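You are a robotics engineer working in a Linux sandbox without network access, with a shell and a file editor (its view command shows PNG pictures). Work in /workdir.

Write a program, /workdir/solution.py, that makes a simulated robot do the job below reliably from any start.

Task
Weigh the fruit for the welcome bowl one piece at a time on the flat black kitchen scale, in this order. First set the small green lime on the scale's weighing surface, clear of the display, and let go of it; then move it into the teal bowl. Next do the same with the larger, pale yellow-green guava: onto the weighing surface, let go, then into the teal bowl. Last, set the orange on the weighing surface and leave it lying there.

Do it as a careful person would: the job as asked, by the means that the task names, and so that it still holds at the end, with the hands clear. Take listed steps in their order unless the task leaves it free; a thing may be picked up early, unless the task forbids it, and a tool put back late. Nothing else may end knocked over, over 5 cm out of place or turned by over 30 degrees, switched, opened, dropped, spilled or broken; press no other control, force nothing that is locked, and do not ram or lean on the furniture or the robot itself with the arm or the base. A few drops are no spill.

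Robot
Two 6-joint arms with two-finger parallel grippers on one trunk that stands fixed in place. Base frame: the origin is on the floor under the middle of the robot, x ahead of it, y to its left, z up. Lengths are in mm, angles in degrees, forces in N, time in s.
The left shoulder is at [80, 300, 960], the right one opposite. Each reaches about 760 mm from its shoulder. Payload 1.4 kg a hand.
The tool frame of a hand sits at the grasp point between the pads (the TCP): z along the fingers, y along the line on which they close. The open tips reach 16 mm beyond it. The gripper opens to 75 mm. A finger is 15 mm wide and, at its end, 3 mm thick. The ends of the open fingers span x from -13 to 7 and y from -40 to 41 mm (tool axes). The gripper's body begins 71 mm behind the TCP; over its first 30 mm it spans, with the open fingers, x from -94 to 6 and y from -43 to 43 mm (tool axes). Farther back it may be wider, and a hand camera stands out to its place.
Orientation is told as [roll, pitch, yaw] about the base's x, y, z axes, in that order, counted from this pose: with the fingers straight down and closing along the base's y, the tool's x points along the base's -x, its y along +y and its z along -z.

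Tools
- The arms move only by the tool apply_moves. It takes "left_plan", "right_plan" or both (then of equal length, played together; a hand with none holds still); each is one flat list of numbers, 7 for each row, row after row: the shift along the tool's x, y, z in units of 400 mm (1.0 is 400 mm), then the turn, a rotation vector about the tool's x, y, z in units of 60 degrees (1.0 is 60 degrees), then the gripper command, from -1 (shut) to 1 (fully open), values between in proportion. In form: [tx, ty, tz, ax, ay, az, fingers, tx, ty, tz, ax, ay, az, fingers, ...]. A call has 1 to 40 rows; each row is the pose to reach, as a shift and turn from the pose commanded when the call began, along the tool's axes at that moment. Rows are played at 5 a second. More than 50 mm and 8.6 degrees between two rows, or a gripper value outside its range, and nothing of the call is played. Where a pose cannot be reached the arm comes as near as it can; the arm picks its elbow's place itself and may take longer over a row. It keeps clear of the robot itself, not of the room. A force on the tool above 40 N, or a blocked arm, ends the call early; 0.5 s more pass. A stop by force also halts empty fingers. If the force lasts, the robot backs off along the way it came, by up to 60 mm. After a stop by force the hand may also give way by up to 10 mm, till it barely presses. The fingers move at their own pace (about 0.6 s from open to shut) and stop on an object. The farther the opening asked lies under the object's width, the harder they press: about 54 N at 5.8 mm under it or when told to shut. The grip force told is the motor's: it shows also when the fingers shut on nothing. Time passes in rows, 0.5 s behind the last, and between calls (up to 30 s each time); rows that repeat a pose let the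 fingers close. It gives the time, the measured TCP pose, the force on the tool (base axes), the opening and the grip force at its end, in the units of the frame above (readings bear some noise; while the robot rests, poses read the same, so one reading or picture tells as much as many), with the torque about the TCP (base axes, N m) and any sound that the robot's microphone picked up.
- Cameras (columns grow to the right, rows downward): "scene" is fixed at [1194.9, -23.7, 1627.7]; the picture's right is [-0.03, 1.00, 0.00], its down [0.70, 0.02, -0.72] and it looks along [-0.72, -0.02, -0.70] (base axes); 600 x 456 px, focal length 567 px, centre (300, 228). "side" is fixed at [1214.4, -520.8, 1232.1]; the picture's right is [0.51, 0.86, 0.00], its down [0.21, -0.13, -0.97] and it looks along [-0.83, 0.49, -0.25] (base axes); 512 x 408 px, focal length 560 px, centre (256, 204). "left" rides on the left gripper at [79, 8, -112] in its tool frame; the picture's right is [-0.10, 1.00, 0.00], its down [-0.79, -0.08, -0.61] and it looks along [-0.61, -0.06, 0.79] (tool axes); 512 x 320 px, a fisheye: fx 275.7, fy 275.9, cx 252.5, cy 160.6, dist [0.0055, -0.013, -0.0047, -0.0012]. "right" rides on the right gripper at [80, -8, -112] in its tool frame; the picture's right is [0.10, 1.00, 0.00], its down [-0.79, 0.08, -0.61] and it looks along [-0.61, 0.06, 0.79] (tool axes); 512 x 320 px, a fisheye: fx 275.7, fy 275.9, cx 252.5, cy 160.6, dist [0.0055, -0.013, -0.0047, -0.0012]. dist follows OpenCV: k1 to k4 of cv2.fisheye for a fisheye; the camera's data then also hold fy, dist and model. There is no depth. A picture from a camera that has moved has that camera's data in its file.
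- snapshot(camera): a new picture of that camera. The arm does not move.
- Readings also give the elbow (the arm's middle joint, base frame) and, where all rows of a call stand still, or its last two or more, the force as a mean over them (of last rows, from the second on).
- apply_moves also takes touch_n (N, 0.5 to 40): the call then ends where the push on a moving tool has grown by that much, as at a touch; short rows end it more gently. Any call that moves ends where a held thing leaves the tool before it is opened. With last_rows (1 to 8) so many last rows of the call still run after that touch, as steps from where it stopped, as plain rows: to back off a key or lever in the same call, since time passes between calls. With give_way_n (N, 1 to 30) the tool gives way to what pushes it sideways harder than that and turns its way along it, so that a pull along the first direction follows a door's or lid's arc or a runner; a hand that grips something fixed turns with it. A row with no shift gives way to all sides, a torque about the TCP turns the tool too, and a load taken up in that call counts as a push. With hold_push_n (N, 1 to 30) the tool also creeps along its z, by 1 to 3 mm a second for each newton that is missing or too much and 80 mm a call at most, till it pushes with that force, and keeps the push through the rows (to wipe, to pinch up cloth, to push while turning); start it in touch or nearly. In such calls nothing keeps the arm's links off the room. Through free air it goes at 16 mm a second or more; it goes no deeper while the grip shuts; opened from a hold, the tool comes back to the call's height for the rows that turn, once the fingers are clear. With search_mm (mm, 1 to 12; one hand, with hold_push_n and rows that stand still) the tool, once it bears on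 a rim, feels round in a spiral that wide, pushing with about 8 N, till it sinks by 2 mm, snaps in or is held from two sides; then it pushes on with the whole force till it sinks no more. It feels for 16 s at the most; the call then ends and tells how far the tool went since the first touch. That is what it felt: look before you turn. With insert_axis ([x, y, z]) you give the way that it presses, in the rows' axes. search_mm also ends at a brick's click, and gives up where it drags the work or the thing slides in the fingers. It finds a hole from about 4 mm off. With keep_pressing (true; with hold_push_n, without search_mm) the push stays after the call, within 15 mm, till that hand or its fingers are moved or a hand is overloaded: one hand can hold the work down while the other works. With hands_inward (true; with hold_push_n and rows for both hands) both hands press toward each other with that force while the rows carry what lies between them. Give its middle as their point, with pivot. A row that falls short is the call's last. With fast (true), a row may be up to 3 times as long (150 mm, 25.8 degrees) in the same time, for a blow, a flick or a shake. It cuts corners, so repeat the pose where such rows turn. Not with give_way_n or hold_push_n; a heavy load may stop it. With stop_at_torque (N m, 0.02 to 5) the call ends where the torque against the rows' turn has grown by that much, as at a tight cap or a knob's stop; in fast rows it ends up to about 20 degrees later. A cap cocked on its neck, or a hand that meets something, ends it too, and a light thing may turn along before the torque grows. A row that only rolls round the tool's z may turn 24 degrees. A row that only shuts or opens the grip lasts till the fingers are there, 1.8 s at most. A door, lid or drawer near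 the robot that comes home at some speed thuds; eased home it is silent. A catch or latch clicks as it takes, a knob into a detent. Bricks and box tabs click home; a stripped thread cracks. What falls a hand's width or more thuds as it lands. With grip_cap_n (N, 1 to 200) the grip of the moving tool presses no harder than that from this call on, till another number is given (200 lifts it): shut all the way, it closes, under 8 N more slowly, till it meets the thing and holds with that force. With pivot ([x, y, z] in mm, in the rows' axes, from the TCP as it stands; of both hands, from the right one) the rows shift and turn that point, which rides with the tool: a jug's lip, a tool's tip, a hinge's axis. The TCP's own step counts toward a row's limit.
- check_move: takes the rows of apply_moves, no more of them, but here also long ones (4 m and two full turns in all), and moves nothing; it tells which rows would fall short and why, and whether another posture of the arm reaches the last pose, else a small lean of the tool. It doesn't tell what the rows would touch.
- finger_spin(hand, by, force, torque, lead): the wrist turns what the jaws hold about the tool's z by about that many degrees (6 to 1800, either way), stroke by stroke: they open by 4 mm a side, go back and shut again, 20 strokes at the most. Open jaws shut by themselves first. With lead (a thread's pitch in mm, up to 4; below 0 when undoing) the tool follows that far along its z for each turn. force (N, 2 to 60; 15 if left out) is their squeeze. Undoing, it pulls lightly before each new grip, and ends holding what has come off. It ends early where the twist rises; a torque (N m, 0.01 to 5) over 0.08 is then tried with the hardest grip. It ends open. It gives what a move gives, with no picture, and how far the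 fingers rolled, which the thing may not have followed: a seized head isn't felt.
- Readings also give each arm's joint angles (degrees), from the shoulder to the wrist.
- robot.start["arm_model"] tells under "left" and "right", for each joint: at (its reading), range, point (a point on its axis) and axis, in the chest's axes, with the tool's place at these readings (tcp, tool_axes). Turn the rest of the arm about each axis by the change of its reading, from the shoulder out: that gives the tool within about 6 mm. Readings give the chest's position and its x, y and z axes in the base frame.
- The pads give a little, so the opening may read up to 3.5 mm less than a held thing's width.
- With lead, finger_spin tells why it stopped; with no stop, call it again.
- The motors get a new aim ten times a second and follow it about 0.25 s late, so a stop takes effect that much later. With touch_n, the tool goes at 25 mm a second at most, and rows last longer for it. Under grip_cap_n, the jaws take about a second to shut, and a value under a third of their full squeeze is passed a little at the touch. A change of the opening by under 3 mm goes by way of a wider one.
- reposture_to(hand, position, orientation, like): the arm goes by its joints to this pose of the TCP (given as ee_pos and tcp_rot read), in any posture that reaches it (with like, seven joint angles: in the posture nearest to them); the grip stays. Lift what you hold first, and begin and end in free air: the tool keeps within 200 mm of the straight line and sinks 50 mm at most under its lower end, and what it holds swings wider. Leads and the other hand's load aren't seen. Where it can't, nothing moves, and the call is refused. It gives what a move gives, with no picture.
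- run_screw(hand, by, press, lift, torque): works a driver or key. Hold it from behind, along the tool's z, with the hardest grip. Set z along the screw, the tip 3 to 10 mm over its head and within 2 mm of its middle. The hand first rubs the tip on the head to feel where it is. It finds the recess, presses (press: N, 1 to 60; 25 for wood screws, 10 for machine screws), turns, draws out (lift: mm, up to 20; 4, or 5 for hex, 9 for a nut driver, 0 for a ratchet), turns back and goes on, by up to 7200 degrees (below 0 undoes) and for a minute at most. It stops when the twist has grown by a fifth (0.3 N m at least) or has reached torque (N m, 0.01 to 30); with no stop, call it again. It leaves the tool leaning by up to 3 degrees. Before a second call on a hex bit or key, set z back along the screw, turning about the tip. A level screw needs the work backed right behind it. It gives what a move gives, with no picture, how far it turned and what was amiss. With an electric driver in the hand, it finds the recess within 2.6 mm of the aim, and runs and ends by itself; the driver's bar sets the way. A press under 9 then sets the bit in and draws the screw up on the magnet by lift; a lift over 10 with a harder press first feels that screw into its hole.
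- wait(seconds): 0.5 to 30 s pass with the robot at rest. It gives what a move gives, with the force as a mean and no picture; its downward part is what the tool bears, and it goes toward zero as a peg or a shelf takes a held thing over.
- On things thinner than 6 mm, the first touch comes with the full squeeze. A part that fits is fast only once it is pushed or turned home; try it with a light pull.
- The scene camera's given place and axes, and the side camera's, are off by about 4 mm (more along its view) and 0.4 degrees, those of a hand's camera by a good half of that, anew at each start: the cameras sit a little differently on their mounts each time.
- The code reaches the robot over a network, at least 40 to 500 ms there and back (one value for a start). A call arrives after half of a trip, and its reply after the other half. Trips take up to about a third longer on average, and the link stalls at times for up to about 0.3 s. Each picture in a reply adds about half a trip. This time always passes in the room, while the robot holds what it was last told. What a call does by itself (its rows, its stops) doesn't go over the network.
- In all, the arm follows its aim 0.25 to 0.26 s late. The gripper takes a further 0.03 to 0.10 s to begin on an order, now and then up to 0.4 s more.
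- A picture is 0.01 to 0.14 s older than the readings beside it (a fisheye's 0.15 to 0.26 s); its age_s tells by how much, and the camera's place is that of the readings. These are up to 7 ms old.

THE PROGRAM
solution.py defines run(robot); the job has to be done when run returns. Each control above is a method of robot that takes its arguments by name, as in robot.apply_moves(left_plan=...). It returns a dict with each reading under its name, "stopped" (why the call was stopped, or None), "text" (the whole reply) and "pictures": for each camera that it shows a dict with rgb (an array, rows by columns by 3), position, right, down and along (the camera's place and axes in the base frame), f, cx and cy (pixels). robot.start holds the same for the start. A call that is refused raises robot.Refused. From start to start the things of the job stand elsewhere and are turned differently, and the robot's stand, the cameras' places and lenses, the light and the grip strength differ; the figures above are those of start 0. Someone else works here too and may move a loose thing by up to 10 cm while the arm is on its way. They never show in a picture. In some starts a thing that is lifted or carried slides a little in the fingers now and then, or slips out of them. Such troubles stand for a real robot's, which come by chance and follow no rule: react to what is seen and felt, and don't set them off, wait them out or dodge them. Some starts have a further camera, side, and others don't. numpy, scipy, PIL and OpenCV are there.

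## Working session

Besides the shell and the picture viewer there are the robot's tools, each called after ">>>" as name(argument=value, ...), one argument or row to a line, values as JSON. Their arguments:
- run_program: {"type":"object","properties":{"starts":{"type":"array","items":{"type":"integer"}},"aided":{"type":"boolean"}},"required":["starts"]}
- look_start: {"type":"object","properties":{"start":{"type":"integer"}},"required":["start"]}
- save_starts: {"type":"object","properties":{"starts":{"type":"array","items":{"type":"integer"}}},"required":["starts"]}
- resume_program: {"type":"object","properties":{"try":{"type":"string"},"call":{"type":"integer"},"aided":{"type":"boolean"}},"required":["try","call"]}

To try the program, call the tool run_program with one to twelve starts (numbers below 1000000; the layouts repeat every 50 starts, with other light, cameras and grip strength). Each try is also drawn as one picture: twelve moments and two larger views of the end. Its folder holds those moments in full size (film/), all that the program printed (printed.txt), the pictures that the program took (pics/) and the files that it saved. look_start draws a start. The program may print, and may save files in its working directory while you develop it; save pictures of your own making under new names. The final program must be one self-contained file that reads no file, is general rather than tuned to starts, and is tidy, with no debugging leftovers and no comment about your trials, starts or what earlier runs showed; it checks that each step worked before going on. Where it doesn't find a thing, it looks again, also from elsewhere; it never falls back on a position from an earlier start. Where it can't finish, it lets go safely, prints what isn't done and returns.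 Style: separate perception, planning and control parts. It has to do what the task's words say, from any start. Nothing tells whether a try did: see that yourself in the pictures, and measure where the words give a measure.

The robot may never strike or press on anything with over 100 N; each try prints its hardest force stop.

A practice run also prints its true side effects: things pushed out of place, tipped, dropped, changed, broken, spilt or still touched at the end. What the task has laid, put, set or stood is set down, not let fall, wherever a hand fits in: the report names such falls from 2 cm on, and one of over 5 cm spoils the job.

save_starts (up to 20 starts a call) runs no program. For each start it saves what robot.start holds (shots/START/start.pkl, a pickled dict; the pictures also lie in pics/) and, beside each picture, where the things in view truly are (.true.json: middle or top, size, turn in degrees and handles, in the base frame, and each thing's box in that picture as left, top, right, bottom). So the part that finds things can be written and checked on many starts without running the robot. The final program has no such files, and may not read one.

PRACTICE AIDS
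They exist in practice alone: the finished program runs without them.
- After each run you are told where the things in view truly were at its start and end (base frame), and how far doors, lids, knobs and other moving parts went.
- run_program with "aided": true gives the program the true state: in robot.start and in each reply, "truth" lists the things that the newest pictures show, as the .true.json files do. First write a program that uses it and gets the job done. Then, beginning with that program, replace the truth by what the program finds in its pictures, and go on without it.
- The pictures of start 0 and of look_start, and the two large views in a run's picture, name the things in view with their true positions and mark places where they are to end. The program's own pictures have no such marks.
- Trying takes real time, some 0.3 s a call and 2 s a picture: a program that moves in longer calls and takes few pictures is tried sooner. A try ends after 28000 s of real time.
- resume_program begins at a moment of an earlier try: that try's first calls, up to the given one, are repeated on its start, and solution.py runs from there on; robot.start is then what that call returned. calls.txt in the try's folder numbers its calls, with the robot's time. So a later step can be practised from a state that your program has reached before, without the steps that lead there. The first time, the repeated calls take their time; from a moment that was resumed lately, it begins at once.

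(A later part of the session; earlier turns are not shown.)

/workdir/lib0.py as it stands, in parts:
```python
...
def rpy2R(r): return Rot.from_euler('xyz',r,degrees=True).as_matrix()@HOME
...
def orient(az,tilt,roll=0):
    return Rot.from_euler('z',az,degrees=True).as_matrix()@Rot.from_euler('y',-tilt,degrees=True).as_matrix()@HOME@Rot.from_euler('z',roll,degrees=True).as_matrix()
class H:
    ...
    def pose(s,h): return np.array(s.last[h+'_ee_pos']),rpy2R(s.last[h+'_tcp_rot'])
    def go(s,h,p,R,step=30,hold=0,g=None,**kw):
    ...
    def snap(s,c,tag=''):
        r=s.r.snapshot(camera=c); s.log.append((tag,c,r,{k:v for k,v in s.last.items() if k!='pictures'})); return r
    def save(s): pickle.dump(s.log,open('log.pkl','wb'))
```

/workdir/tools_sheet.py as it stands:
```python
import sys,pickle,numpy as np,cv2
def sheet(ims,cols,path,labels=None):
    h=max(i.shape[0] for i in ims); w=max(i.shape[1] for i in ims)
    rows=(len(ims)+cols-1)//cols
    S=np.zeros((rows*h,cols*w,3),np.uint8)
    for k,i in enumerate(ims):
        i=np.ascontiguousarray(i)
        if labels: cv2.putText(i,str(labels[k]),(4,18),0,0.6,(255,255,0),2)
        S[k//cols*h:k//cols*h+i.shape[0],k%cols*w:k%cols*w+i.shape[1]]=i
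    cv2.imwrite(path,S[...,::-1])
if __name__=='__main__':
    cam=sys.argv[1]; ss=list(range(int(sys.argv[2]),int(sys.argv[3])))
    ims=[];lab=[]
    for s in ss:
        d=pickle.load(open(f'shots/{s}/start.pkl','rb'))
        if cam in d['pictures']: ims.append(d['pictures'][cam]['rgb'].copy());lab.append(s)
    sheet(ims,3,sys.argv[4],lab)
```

>>> run_program(
  starts=[0],
  aided=true,
)

```text
start 0: the program ran to its end; ended at 27 s after 31 calls; force stops 0; side effects: none; picture: runs/003_start0/film.png
truly, at the start (base frame, mm): lime middle [522.0, 175.0, 893.0], turned 92.0 degrees; kitchen scale pan top [500.0, -9.0, 893.0], turned 180.0 degrees; welcome fruit bowl middle [716.0, 14.0, 906.0], turned 173.0 degrees; guava middle [596.0, -195.0, 904.0], turned -155.0 degrees; orange middle [484.0, -252.0, 909.0], turned -139.0 degrees; kitchen scale tare button middle [445.0, 95.0, 894.0], slid to -0.0 (shut 0.0, open 2.0); body lotion bottle middle [620.0, 180.0, 930.0], turned 75.0 degrees; kitchen scale middle [500.0, 9.0, 884.0], turned 180.0 degrees; gift basket middle [700.0, 429.0, 897.0], turned 94.0 degrees; rose wine bottle middle [648.0, -522.0, 1036.0], turned 122.0 degrees
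truly, at the end (base frame, mm): lime middle [522.0, 175.0, 893.0], turned 92.0 degrees; kitchen scale pan top [500.0, -9.0, 893.0], turned 180.0 degrees; welcome fruit bowl middle [716.0, 14.0, 906.0], turned 173.0 degrees; guava middle [596.0, -195.0, 904.0], turned -155.0 degrees; orange middle [484.0, -252.0, 909.0], turned -139.0 degrees; chocolate bar middle [878.0, -479.0, 879.0], turned 39.0 degrees; chocolate bar middle [900.0, -501.0, 887.0], turned 33.0 degrees; kitchen scale tare button middle [445.0, 95.0, 894.0], slid to -0.0 (shut 0.0, open 2.0); rose wine bottle middle [648.0, -522.0, 1036.0], turned 122.0 degrees; body lotion bottle middle [620.0, 180.0, 930.0], turned 75.0 degrees; kitchen scale middle [500.0, 9.0, 884.0], turned 180.0 degrees; chocolate bar middle [989.0, -579.0, 887.0], turned 49.0 degrees; bottle drawer middle [665.0, -569.0, 640.0], slid to 0.0 (shut 0.0, open 425.0); gift basket middle [700.0, 429.0, 897.0], turned 94.0 degrees; gadget top drawer middle [651.0, -54.0, 590.0], slid to 0.0 (shut 0.0, open 425.0)
truly, parts that move: kitchen scale tare button slides from 0 (shut) to 2 (open) mm: -0 at the start, -0 to -0 on the way, -0 at the end; gadget top drawer slides from 0 (shut) to 425 (open) mm: 0 at the start, 0 to 0 on the way, 0 at the end; bottle drawer slides from 0 (shut) to 425 (open) mm: 0 at the start, 0 to 0 on the way, 0 at the end
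tretched; short by 47.0 mm and 0.0 degrees; no clear posture reaches the last pose from here)', 'right hand would fall short': 'row 1 (row 1: the arm is stretched; short by 47.0 mm and 0.0 degrees; no clear posture reaches the last pose from here)', 'truth': [{'name': 'lime', 'centre': [522.0, 175.0, 893.0], 'size': [48.0, 46.0, 44.0], 'yaw': 92.0, 'tilt': 43, 'foot_top_z': [855.0, 931.0]}, {'name': 'kitchen scale pan', 'top': [500.0, -9.0, 893.0], 'size': [146.0, 140.0], 'yaw': 180.0}, {'name': 'welcome fruit bowl', 'centre': [716.0, 14.0, 906.0], 'size': [210.0, 200.0, 62.0], 'yaw': 173.0, 'tilt': 0, 'foot_top_z': [875.0, 937.0]}, {'name': 'guava', 'centre': [596.0, -195.0, 904.0], 'size': [59.0, 59.0, 57.0], 'yaw': -155.0, 'tilt': 0, 'foot_top_z': [875.0, 932.0]}, {'name': 'orange', 'centre': [484.0, -252.0, 909.0], 'size': [72.0, 72.0, 69.0], 'yaw': -139.0, 'tilt': 0, 'foot_top_z': [875.0, 944.0]}, {'name': 'chocolate bar', 'centre': [878.0, -479.0, 879.0], 'size': [148.0, 40.0, 8.0], 'yaw': 39.0, 'tilt': 0, 'foot_top_z': [875.0, 883.0]}, {'name': 'chocolate bar', 'centre': [900.0, -501.0, 887.0], 'size': [148.0, 40.0, 8.0], 'yaw': 33.0, 'tilt': 0, 'foot_top_z': [883.0, 891.0]}, {'name': 'kitchen scale tare button', 'centre': [445.0, 95.0, 894.0], 'handles': [[445.0, 95.0, 896.0]], 'moves': 'slides', 'axis': [0.0, 0.0, -1.0], 'now': -0.0, 'shut_open': [0.0, 2.0]}, {'name': 'rose wine bottle', 'centre': [648.0, -522.0, 1036.0], 'size': [87.0, 87.0, 322.0], 'yaw': 122.0, 'tilt': 0, 'foot_top_z': [875.0, 1197.0]}, {'name': 'body lotion bottle', 'centre': [620.0, 180.0, 930.0], 'size': [38.0, 38.0, 110.0], 'yaw': 75.0, 'tilt': 0, 'foot_top_z': [875.0, 985.0]}, {'name': 'kitchen scale', 'centre': [500.0, 9.0, 884.0], 'size': [170.0, 220.0, 18.0], 'yaw': 180.0, 'tilt': 0,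 'foot_top_z': [875.0, 893.0]}, {'name': 'chocolate bar', 'centre': [989.0, -579.0, 887.0], 'size': [148.0, 40.0, 8.0], 'yaw': 49.0, 'tilt': 0, 'foot_top_z': [883.0, 891.0]}, {'name': 'bottle drawer', 'centre': [665.0, -569.0, 640.0], 'handles': [[407.0, -569.0, 680.0]], 'moves': 'slides', 'axis': [-1.0, 0.0, 0.0], 'now': 0.0, 'shut_open': [0.0, 425.0]}, {'name': 'gift basket', 'centre': [700.0, 429.0, 897.0], 'size': [240.0, 170.0, 45.0], 'yaw': 94.0, 'tilt': 0, 'foot_top_z': [875.0, 920.0]}, {'name': 'gadget top drawer', 'centre': [651.0, -54.0, 590.0], 'handles': [[407.0, -53.0, 680.0]], 'moves': 'slides', 'axis': [-1.0, 0.0, 0.0], 'now': 0.0, 'shut_open': [0.0, 425.0]}], 'pictures': {}}
```

```bash
cd /workdir; ls -R runs/003_start0 | head -70; cut -c1-420 runs/003_start0/printed.txt; cat runs/003_start0/calls.txt | cut -c1-150 | head -8
```

```text
runs/003_start0:
calls.txt
film
film.png
log.pkl
pics
printed.txt
solution.py

runs/003_start0/film:
00_0s.png
01_5s.png
02_5s.png
03_12s.png
04_12s.png
05_18s.png
06_18s.png
07_21s.png
08_21s.png
09_26s.png
10_26s.png
11_27s.png

runs/003_start0/pics:
000_left.json
000_left.png
000_right.json
000_right.png
000_scene.json
000_scene.png
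000_side.json
000_side.png
002_right.json
002_right.png
006_right.json
006_right.png
009_right.json
009_right.png
012_right.json
012_right.png
017_right.json
017_right.png
020_right.json
020_right.png
024_right.json
024_right.png
026_scene.json
026_scene.png
027_side.json
027_side.png
031_scene.json
031_scene.png
032_side.json
032_side.png
033_right.json
033_right.png
t1.7 right aim [ 306 -300 1020] err [-0.7 -2.2 -4.3] rot [-0.1  0.5 -0.1] F [-4.8, 1.1, -5.1] q [-0.4, 4.6, 0.0, 91.8, 84.1, 90.1, -0.2] w 74.7 0.0 None []
time_s: 1.7
left_ee_pos: [306.2, 300.0, 885.2]
left_tcp_rot: [-0.4, -0.2, 0.0]
left_wrist_force: [-0.4, 0.5, -0.2]
left_moment: [0.01, -0.02, -0.02]
left_grip_width: 74.8
left_gripper_force: 0.0
left_joint angles: [-0.2, 7.9, 0.0, 118.2, 53.7, 89.6, -0.3]
left_elbow: [116.3, 298.4, 1223.5]
right_ee_pos: [305.3, -302.2, 1015.7]
right_tcp_rot: [-0.1, 0.5, -0.1]
right_wrist_force: [-4.8, 1.1, -5.1]
right_moment: [-0.07, -0.08, 0.01]
right_grip_width: 74.7
right_gripper_force: 0.0
right_joint angles: [-0.4, 4.6, 0.0, 91.8, 84.1, 90.1, -0.2]
right_elbow: [102.3, -299.1, 1225.1]
right joints allow a turn about the tool's z of: [120.0, -120.0]
chest position: [-0.1, -0.0, 960.1]
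chest axes: [[1.0, 0.0, 0.0], [0.0, 1.0, 0.0], [0.0, 0.0, 1.0]]
dict_keys(['stopped', 'text', 'time_s', 'left_ee_pos', 'left_tcp_rot', 'left_wrist_force', 'left_moment', 'left_grip_width', 'left_gripper_force', 'left_joint angles', 'left_elbow', 'right_ee_pos', 'right_tcp_rot', 'right_wrist_force', 'right_moment', 'right_grip_width', 'right_gripper_force', 'right_joint angles', 'right_elbow', "right joints allow a turn about the tool's z of", 'chest position', 'chest axes', 'trut
taken
dict_keys(['stopped', 'text', 'taken', 'truth', 'pictures'])
t4.0 right aim [ 451. -256. 1035.] err [-1.1  1.1  7.8] rot [ 0.3 -1.  -0.1] F [-8.9, -1.6, -5.6] q [6.6, 24.9, 0.0, 58.9, 80.2, 89.9, 0.3] w 74.7 0.1 None []
t5.1 right aim [ 451. -256. 1035.] err [0.4 0.6 1.8] rot [ 0.  -0.2  0. ] F [-9.2, -1.4, -5.1] q [6.6, 25.7, 0.0, 59.1, 80.0, 90.1, 0.1] w 74.7 0.0 None []
t6.6 right aim [ 461. -255.  996.] err [ 0.1 -0.4 -1.8] rot [ 0.1  0.3 -0.1] F [-6.7, -0.6, -3.0] q [6.4, 26.1, 0.0, 68.5, 70.8, 89.9, 0.1] w 74.7 0.0 None []
t7.5 right aim [ 461. -255.  996.] err [-0.5  0.3 -1.6] rot [-0.   0.4  0.3] F [-6.4, -0.9, -3.3] q [6.5, 26.1, 0.0, 68.4, 70.9, 90.0, -0.2] w 74.7 0.0 None []
t9.0 right aim [ 471. -253.  957.] err [ 0.8 -0.   6.1] rot [ 0.1 -0.8  0.2] F [3.5, 0.2, 2.3] q [6.4, 26.9, 0.0, 74.4, 62.9, 90.0, -0.2] w 74.7 0.1 None []
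t9.9 right aim [ 471. -253.  957.] err [-0.   0.2 -2.5] rot [-0.2  0.3 -0.2] F [0.8, -0.2, 0.9] q [6.6, 27.8, 0.0, 74.8, 62.7, 90.3, 0.2] w 74.7 0.1 None []
t11.8 right aim [ 451. -256. 1035.] err [ 0.8 -0.5 -9.6] rot [-0.3  1.3 -0.3] F [0.1, 0.2, -2.7] q [6.4, 26.5, 0.0, 60.5, 79.2, 90.2, 0.2] w 74.7 0.1 None []
t13.3 right aim [ 523. -209. 1010.] err [ 1.1 -0.8  1.4] rot [ 0.3 -0.1 -0.1] F [0.7, -0.5, -0.6] q [10.9, 22.2, 0.0, 74.9, 47.8, 89.8, 0.1] w 74.7 0.0 None []
t14.2 right aim [ 523. -209. 1010.] err [0.4 0.1 0.7] rot [ 0.2 -0.1  0. ] F [5.9, 1.1, 0.8] q [11.0, 22.1, 0.0, 75.1, 47.7, 89.8, 0.1] w 74.7 0.0 None []
t15.7 right aim [ 545. -205.  978.] err [-2.8  0.5  6.9] rot [ 0.1 -0.6  0.3] F [-2.7, -0.8, 1.5] q [11.2, 26.0, 0.0, 75.9, 42.5, 89.9, -0.2] w 74.7 0.1 None []
t16.6 right aim [ 545. -205.  978.] err [-0.5  0.8 -1.6] rot [-0.2  0.1  0.2] F [-7.7, -1.0, -2.1] q [11.2, 27.2, 0.0, 75.7, 42.2, 90.0, -0.2] w 74.7 0.2 None []
t18.1 right aim [ 568. -201.  945.] err [-0.3  0.2  0.9] rot [-0.1 -0.1 -0. ] F [-5.2, -0.6, -2.1] q [11.1, 32.9, 0.0, 73.9, 38.1, 90.1, 0.0] w 74.7 0.0 None []
t19.0 right aim [ 568. -201.  945.] err [0.  0.3 0.4] rot [-0.1 -0.   0.1] F [-11.5, -2.1, -2.1] q [11.1, 33.0, 0.0, 73.9, 38.0, 90.1, 0.0] w 74.7 0.1 None []
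t20.6 right aim [ 523. -209. 1010.] err [ 6.5  0.4 -3.5] rot [-0.  -0.4 -0. ] F [6.2, 1.1, 2.3] q [11.0, 23.1, 0.0, 74.8, 46.7, 90.0, -0.1] w 74.7 0.1 None []
t23.4 right aim [ 700 -300 1020] err [-7.8  1.8  3.9] rot [-0.2  0.8  0.1] F [-12.1, -0.2, -2.5] q [0.2, 35.2, 0.0, 74.3, 1.3, 90.1, -0.2] w 74.7 0.0 None []
t24.9 right aim [ 760 -300  990] err [ 2.9 -0.3 -2.8] rot [ 0.1 -0.3 -0.1] F [-16.9, 0.3, -2.6] q [0.0, 56.2, 0.0, 47.0, 6.5, 90.1, 0.1] w 74.7 0.0 None []
t25.8 right aim [ 760 -300  970] err [  0.5  -0.4 -13.4] rot [ 0.   1.3 -0.2] F [10.8, 0.3, 0.9] q [0.0, 56.9, 0.0, 51.2, 3.1, 90.1, 0.1] w 74.7 0.2 None []
{'stopped': None, 'text': 'right hand would fall short: row 1 (row 1: the arm is stretched; short by 47.0 mm and 0.0 degrees; no clear posture reaches the last pose from here)', 'right hand would fall short': 'row 1 (row 1: the arm is stretched; short by 47.0 mm and 0.0 degrees; no clear posture reaches the last pose from here)', 'truth': [{'name': 'lime', 'centre': [522.0, 175.0, 893.0], 'size': [48.0, 46.0, 44.0], 
1 1.7 s apply_moves
2 1.9 s snapshot
3 4.0 s apply_moves
4 5.1 s apply_moves
5 5.3 s snapshot
6 6.6 s apply_moves
7 7.5 s apply_moves
8 7.8 s snapshot
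```

View /workdir/runs/003_start0/film.png

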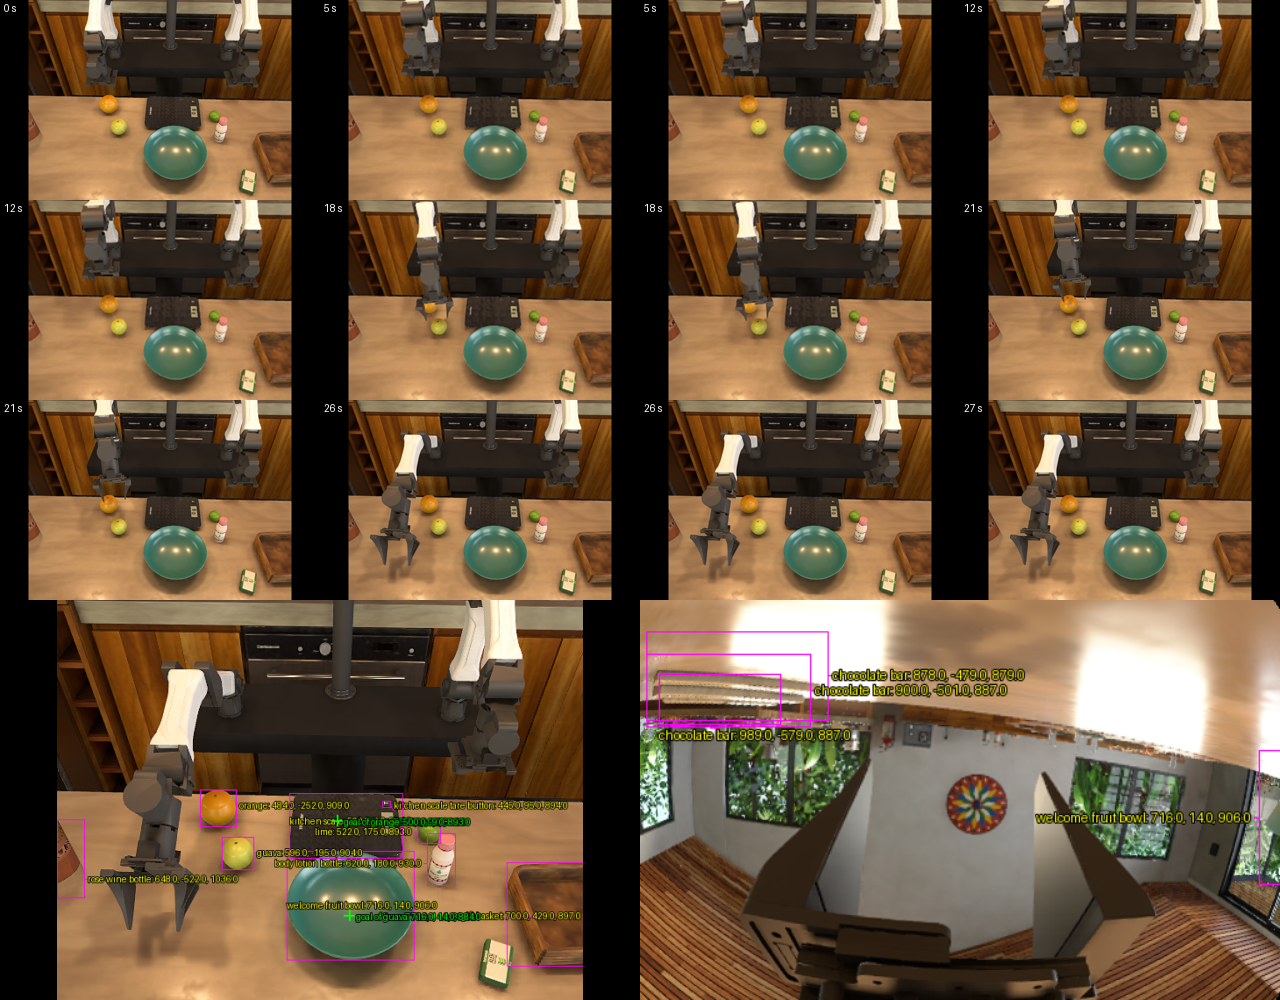

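```bash
cd /workdir; cat > viz.py <<'E'
import pickle,numpy as np,cv2
from tools_sheet import sheet
def proj(c,P):
    d=np.asarray(P,float)-c['position']
    x,y,z=d@c['right'],d@c['down'],d@c['along']
    if c.get('model')=='fisheye':
        r=np.hypot(x,y)+1e-9;t=np.arctan2(r,z);k=c['dist'];td=t*(1+k[0]*t**2+k[1]*t**4+k[2]*t**6+k[3]*t**8)
        return np.stack([c['cx']+c['f']*td*x/r,c['cy']+c['fy']*td*y/r],-1)
    return np.stack([c['cx']+c['f']*x/z,c['cy']+c['f']*y/z],-1)
def circle(c,P,r):
    d=np.asarray(P,float)-c['position'];D=np.linalg.norm(d);d/=D
    a=np.cross(d,[0.1,0.2,1]);a/=np.linalg.norm(a);b=np.cross(d,a);t=np.linspace(0,6.283,60)[:,None]
    s=r/D
    return proj(c,c['position']+d*np.sqrt(1-s*s)+s*(a*np.cos(t)+b*np.sin(t)))
E
python3 - <<'E'
from viz import *
L=pickle.load(open('runs/003_start0/log.pkl','rb'))
ims=[];lab=[]
for tag,cam,r,last in L:
    if cam!='right' or not tag: continue
    c=r['pictures'][cam];im=c['rgb'].copy()
    for o in r['truth']:
        if o['name'] in('orange','guava','lime'):
            for p in circle(c,o['centre'],o['size'][0]/2): cv2.circle(im,tuple(int(round(x)) for x in p),1,(0,0,255),-1)
    from lib0 import rpy2R
    R=rpy2R(last['right_tcp_rot']);p=np.array(last['right_ee_pos'])
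    for q in ([0,0,0],[7,37.5,16],[7,-37.5,16],[-13,37.5,16],[-13,-37.5,16]):
        cv2.circle(im,tuple(int(round(x)) for x in proj(c,p+R@q)),1,(255,0,0),-1)
    ims.append(im);lab.append(tag)
    print(tag,R.T@(c['position']-p))
sheet(ims,3,'view/a.png',lab)
E
```

```text
orange130 [  77.95788208   -7.43928925 -110.92008653]
orange90 [  78.15571332   -7.67096845 -111.50112429]
orange50 [  77.99210875   -7.64127351 -111.82630242]
guava130 [  78.22411094   -7.38390314 -110.86102309]
guava90 [  77.87381199   -7.85539216 -110.9955955 ]
guava50 [  78.10998029   -8.1270201  -111.20104552]
```

View /workdir/view/a.png

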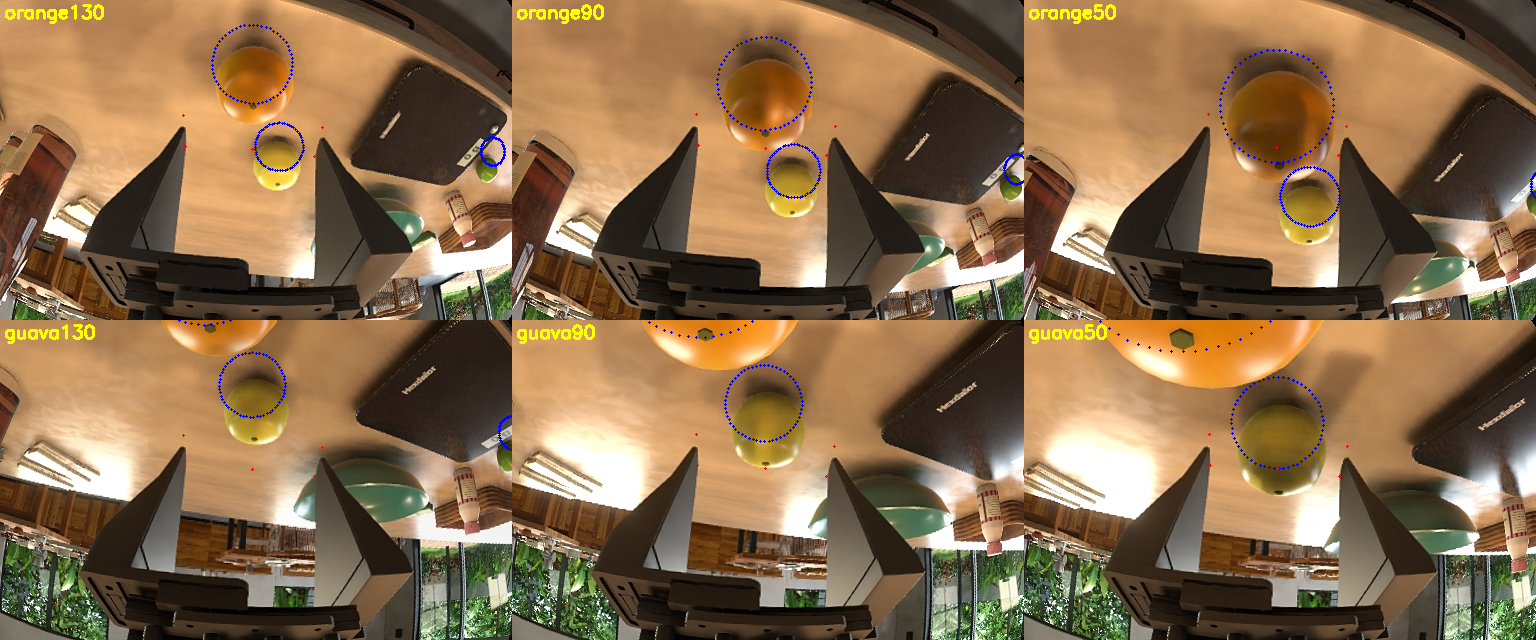

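```bash
cd /workdir; python3 - <<'E'
from viz import *
from lib0 import *
ims=[];lab=[]
for s in range(12):
    d=pickle.load(open(f'shots/{s}/start.pkl','rb'))
    for h in('right','left'):
        c=d['pictures'][h];R=rpy2R(d[h+'_tcp_rot']);p=np.array(d[h+'_ee_pos'])
        print(s,h,np.round(R.T@(c['position']-p),1),np.round(R.T@c['along'],3),np.round(R.T@c['right'],3),c['f'],c['fy'],c['cx'],c['cy'],c['dist'],d[h+'_grip_width'])
        if h=='right' and s<8:
            k=3;im=cv2.resize(c['rgb'][100:200,140:370],None,fx=k,fy=k,interpolation=cv2.INTER_CUBIC)
            im=(255*(im/255.)**0.6).astype(np.uint8)
            for q in ([0,0,0],[7,37.5,16],[7,-37.5,16],[-13,37.5,16],[-13,-37.5,16]):
                u=(proj(c,p+R@q)-[140,100]+.5)*k
                cv2.circle(im,tuple(int(round(x)) for x in u),2,(255,0,0),-1)
            ims.append(im);lab.append(s)
sheet(ims,2,'view/a.png',lab)
E
```

```text
0 right [  77.9   -7.5 -112. ] [-0.61   0.061  0.79 ] [ 0.099  0.995 -0.   ] 275.7 275.9 252.5 160.6 [ 0.0055 -0.013  -0.0047 -0.0012] 74.7
0 left [  79.5    7.  -112. ] [-0.61 -0.06  0.79] [-0.098  0.995  0.001] 275.7 275.9 252.5 160.6 [ 0.0055 -0.013  -0.0047 -0.0012] 74.8
1 right [  79.4   -9.3 -111.9] [-0.61   0.061  0.79 ] [ 0.098  0.995 -0.002] 275.7 275.9 252.5 160.6 [ 0.0055 -0.013  -0.0047 -0.0012] 75.0
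1 left [  80.1    7.9 -111.8] [-0.61  -0.058  0.79 ] [-0.097  0.995 -0.002] 275.7 275.9 252.5 160.6 [ 0.0055 -0.013  -0.0047 -0.0012] 74.9
2 right [  80.4   -6.4 -112.1] [-0.609  0.062  0.791] [ 0.099  0.995 -0.003] 275.7 275.9 252.5 160.6 [ 0.0055 -0.013  -0.0047 -0.0012] 74.9
2 left [  78.9    8.1 -112.1] [-0.609 -0.058  0.791] [-0.096  0.995 -0.001] 275.7 275.9 252.5 160.6 [ 0.0055 -0.013  -0.0047 -0.0012] 75.1
3 right [  78.3   -8.9 -111.8] [-0.609  0.06   0.791] [ 0.098  0.995 -0.001] 275.7 275.9 252.5 160.6 [ 0.0055 -0.013  -0.0047 -0.0012] 74.8
3 left [  80.2    7.6 -112. ] [-0.61  -0.059  0.79 ] [-0.097  0.995 -0.001] 275.7 275.9 252.5 160.6 [ 0.0055 -0.013  -0.0047 -0.0012] 75.0
4 right [  80.3   -9.  -111.9] [-0.608  0.06   0.791] [ 0.098  0.995 -0.   ] 275.7 275.9 252.5 160.6 [ 0.0055 -0.013  -0.0047 -0.0012] 75.3
4 left [  79.5    8.6 -112.1] [-0.608 -0.06   0.791] [-0.098  0.995 -0.   ] 275.7 275.9 252.5 160.6 [ 0.0055 -0.013  -0.0047 -0.0012] 75.0
5 right [  78.7   -7.1 -112.1] [-0.61  0.06  0.79] [0.098 0.995 0.   ] 275.7 275.9 252.5 160.6 [ 0.0055 -0.013  -0.0047 -0.0012] 75.2
5 left [  79.4    7.3 -112.3] [-0.609 -0.059  0.791] [-0.097  0.995 -0.001] 275.7 275.9 252.5 160.6 [ 0.0055 -0.013  -0.0047 -0.0012] 75.1
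6 right [  80.9   -7.6 -112. ] [-0.609  0.06   0.791] [ 0.097  0.995 -0.001] 275.7 275.9 252.5 160.6 [ 0.0055 -0.013  -0.0047 -0.0012] 75.0
6 left [  79.2    8.3 -112.3] [-0.609 -0.06   0.791] [-0.098  0.995 -0.   ] 275.7 275.9 252.5 160.6 [ 0.0055 -0.013  -0.0047 -0.0012] 75.0
7 right [  79.5   -9.  -111.9] [-0.608  0.059  0.792] [0.097 0.995 0.001] 275.7 275.9 252.5 160.6 [ 0.0055 -0.013  -0.0047 -0.0012] 75.3
7 left [  79.9    8.1 -112.2] [-0.608 -0.061  0.791] [-0.098  0.995  0.001] 275.7 275.9 252.5 160.6 [ 0.0055 -0.013  -0.0047 -0.0012] 74.8
8 right [  78.    -7.6 -111.8] [-0.609  0.059  0.791] [0.098 0.995 0.001] 275.7 275.9 252.5 160.6 [ 0.0055 -0.013  -0.0047 -0.0012] 74.9
8 left [  80.5    7.1 -111.6] [-0.609 -0.059  0.791] [-0.095  0.995  0.001] 275.7 275.9 252.5 160.6 [ 0.0055 -0.013  -0.0047 -0.0012] 75.1
9 right [  80.6   -7.  -111.9] [-0.609  0.06   0.791] [ 0.097  0.995 -0.001] 275.7 275.9 252.5 160.6 [ 0.0055 -0.013  -0.0047 -0.0012] 75.1
9 left [  78.9    8.3 -111.8] [-0.61 -0.06  0.79] [-0.099  0.995 -0.001] 275.7 275.9 252.5 160.6 [ 0.0055 -0.013  -0.0047 -0.0012] 74.8
10 right [  79.    -8.9 -111.9] [-0.609  0.059  0.791] [0.097 0.995 0.   ] 275.7 275.9 252.5 160.6 [ 0.0055 -0.013  -0.0047 -0.0012] 74.9
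10 left [  80.5    8.  -111.9] [-0.61  -0.059  0.79 ] [-0.097  0.995  0.   ] 275.7 275.9 252.5 160.6 [ 0.0055 -0.013  -0.0047 -0.0012] 75.2
11 right [  80.5   -6.8 -111.9] [-0.608  0.06   0.792] [ 0.097  0.995 -0.001] 275.7 275.9 252.5 160.6 [ 0.0055 -0.013  -0.0047 -0.0012] 75.2
11 left [  78.8    8.1 -111.8] [-0.609 -0.058  0.791] [-0.097  0.995 -0.001] 275.7 275.9 252.5 160.6 [ 0.0055 -0.013  -0.0047 -0.0012] 74.9
```

View /workdir/view/a.png

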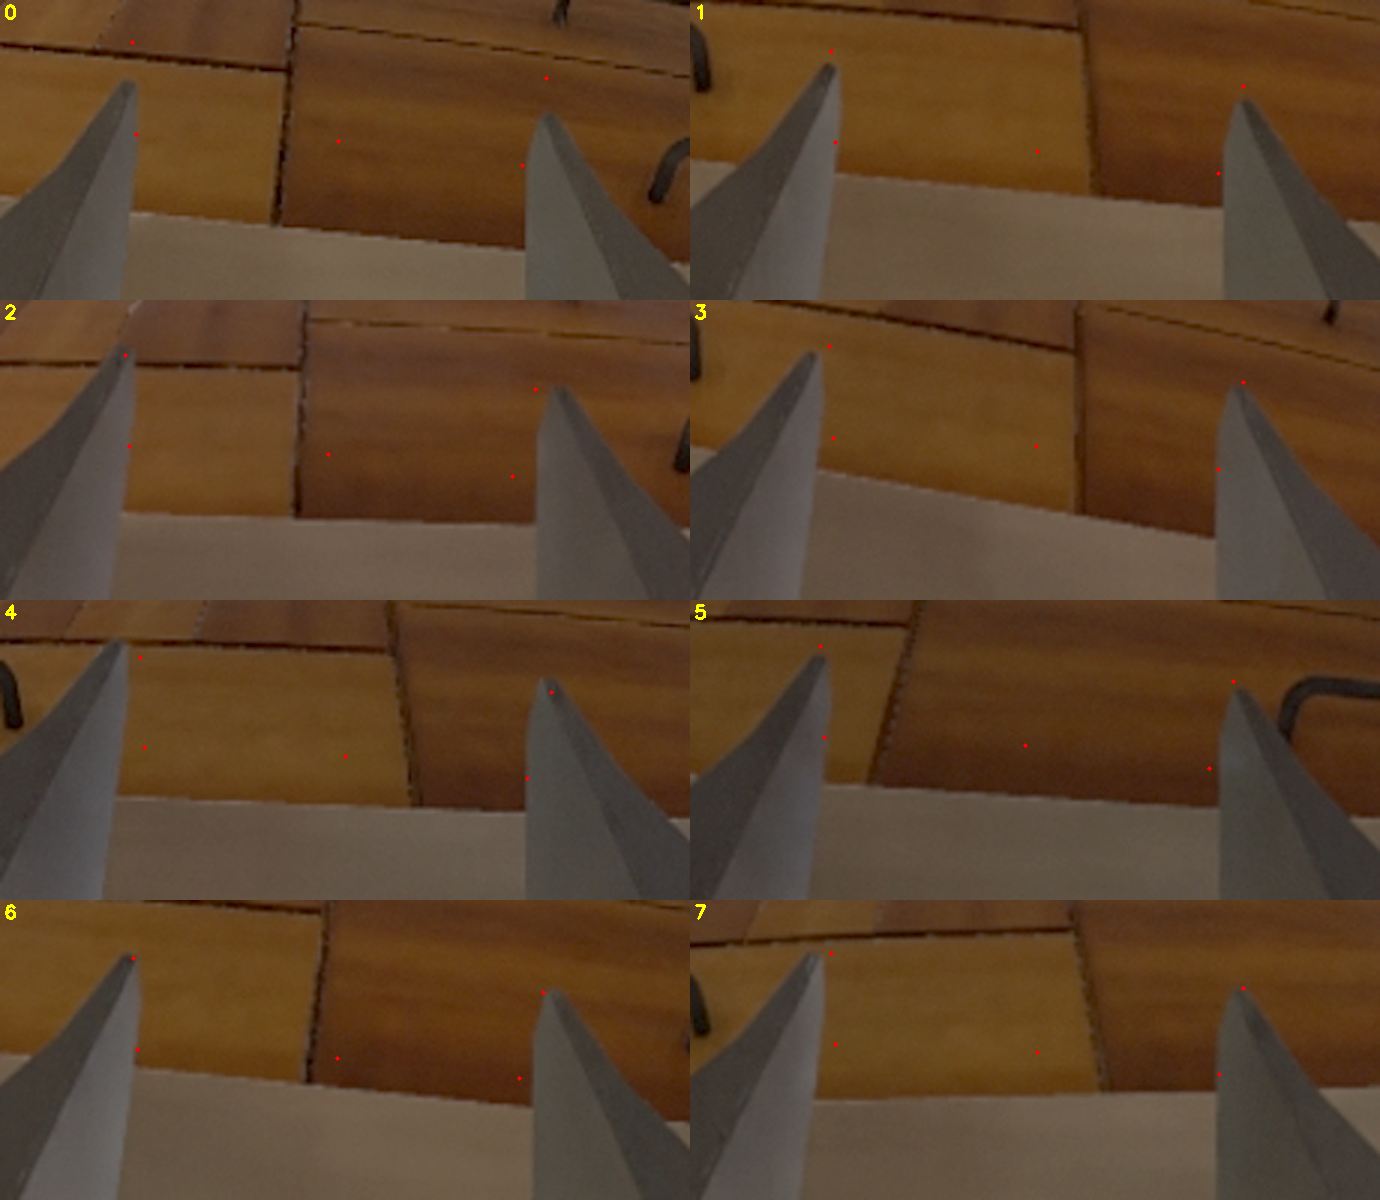

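```bash
cd /workdir; cat lib0.py > solution.py; cat >> solution.py <<'E'
def run(robot):
    h=H(robot)
    h.go('right',[306,-300,1020],orient(0,0))
    h.go('right',[500,-300,1080],orient(0,40))
    R=orient(0,70)
    h.go('right',[700,-320,1020],R);h.go('right',[760,-320,980],R);h.go('right',[760,-320,970],R)
    for z in (955,945,935,925,915,905):
        h.go('right',[760,-320,z],R,step=5,touch_n=6)
        h.snap('right',str(z))
        if h.last['stopped']: print(h.last['text'][:200]); break
    h.snap('scene','s');h.snap('side','s')
    h.go('right',[740,-320,1000],R)
    h.save()
E
```

```text
(no output)
```

>>> run_program(
  starts=[0],
)

```text
start 0: the program ran to its end; ended at 12 s after 10 calls; force stops 0; side effects: none; picture: runs/004_start0/film.png
truly, at the start (base frame, mm): lime middle [522.0, 175.0, 893.0], turned 92.0 degrees; kitchen scale pan top [500.0, -9.0, 893.0], turned 180.0 degrees; welcome fruit bowl middle [716.0, 14.0, 906.0], turned 173.0 degrees; guava middle [596.0, -195.0, 904.0], turned -155.0 degrees; orange middle [484.0, -252.0, 909.0], turned -139.0 degrees; kitchen scale tare button middle [445.0, 95.0, 894.0], slid to -0.0 (shut 0.0, open 2.0); body lotion bottle middle [620.0, 180.0, 930.0], turned 75.0 degrees; kitchen scale middle [500.0, 9.0, 884.0], turned 180.0 degrees; gift basket middle [700.0, 429.0, 897.0], turned 94.0 degrees; rose wine bottle middle [648.0, -522.0, 1036.0], turned 122.0 degrees
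truly, at the end (base frame, mm): lime middle [522.0, 175.0, 893.0], turned 92.0 degrees; kitchen scale pan top [500.0, -9.0, 893.0], turned 180.0 degrees; welcome fruit bowl middle [716.0, 14.0, 906.0], turned 173.0 degrees; guava middle [596.0, -195.0, 904.0], turned -155.0 degrees; orange middle [484.0, -252.0, 909.0], turned -139.0 degrees; chocolate bar middle [878.0, -479.0, 879.0], turned 39.0 degrees; rose wine bottle middle [648.0, -522.0, 1036.0], turned 122.0 degrees; kitchen scale tare button middle [445.0, 95.0, 894.0], slid to -0.0 (shut 0.0, open 2.0); chocolate bar middle [900.0, -501.0, 887.0], turned 33.0 degrees; chocolate bar middle [921.0, -525.0, 879.0], turned 47.0 degrees; body lotion bottle middle [620.0, 180.0, 930.0], turned 75.0 degrees; chocolate bar middle [969.0, -565.0, 879.0], turned 54.0 degrees; kitchen scale middle [500.0, 9.0, 884.0], turned 180.0 degrees; chocolate bar middle [989.0, -579.0, 887.0], turned 49.0 degrees; gift basket middle [700.0, 429.0, 897.0], turned 94.0 degrees; bottle drawer middle [665.0, -569.0, 640.0], slid to 0.0 (shut 0.0, open 425.0)
truly, parts that move: kitchen scale tare button slides from 0 (shut) to 2 (open) mm: -0 at the start, -0 to -0 on the way, -0 at the end; bottle drawer slides from 0 (shut) to 425 (open) mm: 0 at the start, 0 to 0 on the way, 0 at the end
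t1.7 right aim [ 306 -300 1020] err [-0.7 -2.2 -4.3] rot [-0.1  0.5 -0.1] F [-4.8, 1.1, -5.1] q [-0.4, 4.6, 0.0, 91.8, 84.1, 90.1, -0.2] w 74.7 0.0 None []
t3.8 right aim [ 500 -300 1080] err [-5.   1.   7.4] rot [ 0.2 -0.2 -0.1] F [-8.0, -0.7, -5.6] q [0.1, 11.9, 0.0, 73.1, 54.7, 89.9, 0.2] w 74.7 0.1 None []
t6.2 right aim [ 700 -320 1020] err [2.7 4.3 3.3] rot [-0.  -0.1  0. ] F [-2.2, 0.0, 1.3] q [-1.8, 37.5, 0.0, 71.4, 1.0, 88.3, -0.7] w 74.7 0.1 None []
t7.5 right aim [ 760 -320  980] err [ 2.6 -1.  -1.1] rot [-0.  -0.6 -0.1] F [-16.1, 0.5, -1.9] q [-2.1, 56.0, 0.0, 49.5, 3.9, 88.1, -0.7] w 74.7 0.1 None []
t8.4 right aim [ 760 -320  970] err [ 1.  -0.1 -1.4] rot [0.1 0.4 0.3] F [11.5, 0.1, 1.4] q [-2.1, 56.2, 0.0, 50.5, 3.7, 87.8, -0.8] w 74.7 0.0 None []
t9.7 right aim [ 760 -320  955] err [ 0.  -0.2  6.3] rot [0.1 0.8 0.2] F [1.8, -0.5, -0.3] q [-2.1, 56.3, 0.0, 51.7, 2.7, 87.8, -0.7] w 74.7 0.0 stopped in row 3 (right hand): the force on the tool changed by as much as was asked; the commanded pose now lies on the row's line, as far along as the tool got []
time_s: 9.7
left_ee_pos: [306.3, 300.0, 885.2]
left_tcp_rot: [-0.4, -0.2, 0.0]
left_wrist_force: [-0.2, 0.2, -0.5]
left_moment: [0.0, 0.02, -0.02]
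left_grip_width: 74.8
left_gripper_force: 0.0
left_jo
t11.9 right aim [ 740 -320 1000] err [ 1.9 -0.1 -6.4] rot [-0.1  0.2  0.2] F [1.8, -0.3, -0.2] q [-2.2, 49.4, 0.0, 57.6, 3.3, 87.8, -0.9] w 74.7 0.0 None []
```

```bash
cd /workdir; cat lib0.py > solution.py; cat >> solution.py <<'E'
def run(robot):
    h=H(robot)
    h.go('right',[306,-300,1020],orient(0,0))
    h.go('right',[500,-300,1080],orient(0,40))
    R=orient(0,70)
    h.go('right',[700,-320,1020],R);h.go('right',[750,-320,980],R);h.go('right',[750,-320,970],R)
    for k in range(12):
        p,_=h.pose('right')
        h.go('right',p+[0,0,-6],h.pose('right')[1],step=3)
        print('   z',h.pose('right')[0],h.last['right_moment'])
        if k%2: h.snap('right',str(h.pose('right')[0][2]))
        if h.last['stopped'] or h.last['right_wrist_force'][2]>9: break
    h.snap('scene','s');h.snap('side','s')
    h.go('right',[740,-320,1000],R)
    h.save()
E
```

```text
(no output)
```

>>> run_program(
  starts=[0],
)

```text
start 0: the program ran to its end; ended at 21 s after 20 calls; force stops 0; side effects: none; picture: runs/005_start0/film.png
truly, at the start (base frame, mm): lime middle [522.0, 175.0, 893.0], turned 92.0 degrees; kitchen scale pan top [500.0, -9.0, 893.0], turned 180.0 degrees; welcome fruit bowl middle [716.0, 14.0, 906.0], turned 173.0 degrees; guava middle [596.0, -195.0, 904.0], turned -155.0 degrees; orange middle [484.0, -252.0, 909.0], turned -139.0 degrees; kitchen scale tare button middle [445.0, 95.0, 894.0], slid to -0.0 (shut 0.0, open 2.0); body lotion bottle middle [620.0, 180.0, 930.0], turned 75.0 degrees; kitchen scale middle [500.0, 9.0, 884.0], turned 180.0 degrees; gift basket middle [700.0, 429.0, 897.0], turned 94.0 degrees; rose wine bottle middle [648.0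, -522.0, 1036.0], turned 122.0 degrees
truly, at the end (base frame, mm): lime middle [522.0, 175.0, 893.0], turned 92.0 degrees; kitchen scale pan top [500.0, -9.0, 893.0], turned 180.0 degrees; welcome fruit bowl middle [716.0, 14.0, 906.0], turned 173.0 degrees; guava middle [596.0, -195.0, 904.0], turned -155.0 degrees; orange middle [484.0, -252.0, 909.0], turned -139.0 degrees; chocolate bar middle [878.0, -479.0, 879.0], turned 39.0 degrees; rose wine bottle middle [648.0, -522.0, 1036.0], turned 122.0 degrees; chocolate bar middle [900.0, -501.0, 887.0], turned 33.0 degrees; kitchen scale tare button middle [445.0, 95.0, 894.0], slid to -0.0 (shut 0.0, open 2.0); chocolate bar middle [921.0, -525.0, 879.0], turned 47.0 degrees; body lotion bottle middle [620.0, 180.0, 930.0], turned 75.0 degrees; kitchen scale middle [500.0, 9.0, 884.0], turned 180.0 degrees; chocolate bar middle [989.0, -579.0, 887.0], turned 49.0 degrees; bottle drawer middle [665.0, -569.0, 640.0], slid to 0.0 (shut 0.0, open 425.0); gift basket middle [700.0, 429.0, 897.0], turned 94.0 degrees; gadget top drawer middle [651.0, -54.0, 590.0], slid to 0.0 (shut 0.0, open 425.0)
truly, parts that move: kitchen scale tare button slides from 0 (shut) to 2 (open) mm: -0 at the start, -0 to -0 on the way, -0 at the end; bottle drawer slides from 0 (shut) to 425 (open) mm: 0 at the start, 0 to 0 on the way, 0 at the end; gadget top drawer slides from 0 (shut) to 425 (open) mm: 0 at the start, 0 to 0 on the way, 0 at the end
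.1] F [0.2, 1.3, -2.7] q [-0.4, 4.5, 0.0, 91.8, 84.0, 90.1, -0.3] w 74.7 0.0 None []
t3.8 right aim [ 500 -300 1080] err [-5.   1.1  6.2] rot [ 0.2 -0.  -0. ] F [-7.6, -0.9, -5.8] q [0.1, 12.1, 0.0, 73.1, 54.8, 89.9, 0.2] w 74.7 0.1 None []
t6.1 right aim [ 700 -320 1020] err [2.5 4.4 2.9] rot [-0.1 -0.1  0.2] F [-11.6, 0.1, -1.5] q [-1.8, 37.5, 0.0, 71.7, 0.7, 88.1, -0.7] w 74.7 0.1 None []
t7.4 right aim [ 750 -320  980] err [ 3.6 -1.7  4.8] rot [-0.1 -1.1  0. ] F [-14.1, 0.5, -0.8] q [-2.2, 52.4, 0.0, 55.2, 1.3, 87.9, -0.8] w 74.7 0.1 None []
t8.3 right aim [ 750 -320  970] err [-0.6 -0.9 -3.2] rot [0.  0.7 0. ] F [5.2, 0.1, 2.0] q [-2.2, 52.6, 0.0, 57.3, 0.8, 88.0, -0.8] w 74.7 0.0 None []
t9.7 right aim [ 749. -321.  961.] err [0.  0.7 1.2] rot [ 0.  -0.1  0.1] F [2.0, -0.7, 1.2] q [-2.1, 52.8, 0.0, 58.2, -0.4, 88.0, -0.8] w 74.7 0.0 None []
   z [ 749.4 -320.2  962. ] [-0.02, 0.08, -0.02]
t10.8 right aim [ 749. -320.  956.] err [ 0.9 -0.3  4.6] rot [-0.  -0.5 -0.1] F [1.8, 0.6, 1.9] q [-2.1, 52.8, 0.0, 58.9, -1.6, 88.0, -0.8] w 74.7 0.1 None []
   z [ 750.3 -320.5  960.6] [0.06, 0.09, -0.02]
t12.3 right aim [ 750. -320.  955.] err [-0.8  0.2 -0.8] rot [-0.   0.2  0. ] F [0.2, 0.6, 1.8] q [-2.1, 53.1, 0.0, 59.8, -2.5, 88.0, -0.8] w 74.7 0.1 None []
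   z [ 749.5 -320.3  953.8] [0.0, 0.07, 0.0]
t13.4 right aim [ 750. -320.  948.] err [-0.2 -0.4  0.3] rot [0. 0. 0.] F [0.3, -0.2, 0.7] q [-2.2, 53.2, 0.0, 61.0, -3.9, 88.0, -0.8] w 74.7 0.1 None []
   z [ 749.3 -320.7  948.1] [0.01, 0.08, 0.01]
t14.8 right aim [ 749. -321.  942.] err [1.1 0.3 2.8] rot [ 0.  -0.3  0. ] F [0.2, 0.2, 2.7] q [-2.1, 53.6, 0.0, 61.3, -4.8, 88.0, -0.8] w 74.7 0.1 None []
   z [ 750.4 -320.4  944.9] [0.03, 0.08, -0.01]
t16.2 right aim [ 750. -320.  939.] err [-0.4 -0.3 -2.8] rot [-0.   0.2 -0. ] F [2.5, -0.3, 3.1] q [-2.2, 54.0, 0.0, 62.2, -6.0, 88.0, -0.8] w 74.7 0.1 None []
   z [ 750.  -320.7  936.1] [0.02, 0.6, -0.01]
t17.7 right aim [ 750. -321.  930.] err [0.1 1.3 5.8] rot [ 0.  -0.1  0.1] F [10.7, -1.0, 5.3] q [-2.1, 54.1, 0.0, 62.2, -6.1, 88.0, -0.8] w 74.7 0.1 None []
   z [ 750.1 -319.4  935.9] [0.05, 1.21, 0.05]
t18.9 right aim [ 750. -319.  930.] err [ 0.  -1.8  5.2] rot [-0.   0.  -0.1] F [3.8, -0.5, 9.8] q [-2.2, 54.2, 0.0, 62.3, -6.3, 87.9, -0.8] w 74.7 0.0 None []
   z [ 750.1 -321.2  935.1] [0.0, 1.62, -0.07]
t21.2 right aim [ 740 -320 1000] err [ -2.4   0.4 -38.2] rot [0.  2.3 0.1] F [-0.4, 0.3, -3.6] q [-2.1, 50.2, 0.0, 61.7, 0.4, 88.0, -0.8] w 74.7 0.0 None []
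```

```bash
cd /workdir; cat lib0.py > solution.py; cat >> solution.py <<'E'
import io,contextlib
def run(robot):
    h=H(robot)
    T={o['name']:o for o in robot.start['truth']}
    with contextlib.redirect_stdout(io.StringIO()):
      for side,sy in (('right',-1),('left',1)):
        h.go(side,[306,300*sy,1020],orient(0,0))
        for az,rad,z,tilt,roll in ((0,330,1040,5,0),(25,380,1050,10,0),(30,480,1030,25,0),(30,480,1030,25,30),(32,560,1040,40,0),(28,640,1050,52,0),(28,690,1050,62,-25),(14,600,1050,45,0),(5,450,1050,25,0)):
            a=np.radians(-sy*az)
            h.go(side,[60+rad*np.cos(a),300*sy+rad*np.sin(a),z],orient(-sy*az,tilt,roll),hold=1)
            h.snap(side,f'{side} {az} {rad} {tilt} {roll}')
        h.go(side,[306,300*sy,1020],orient(0,0))
    h.log.append(('start','',robot.start,{}))
    h.save()
E
```

```text
(no output)
```

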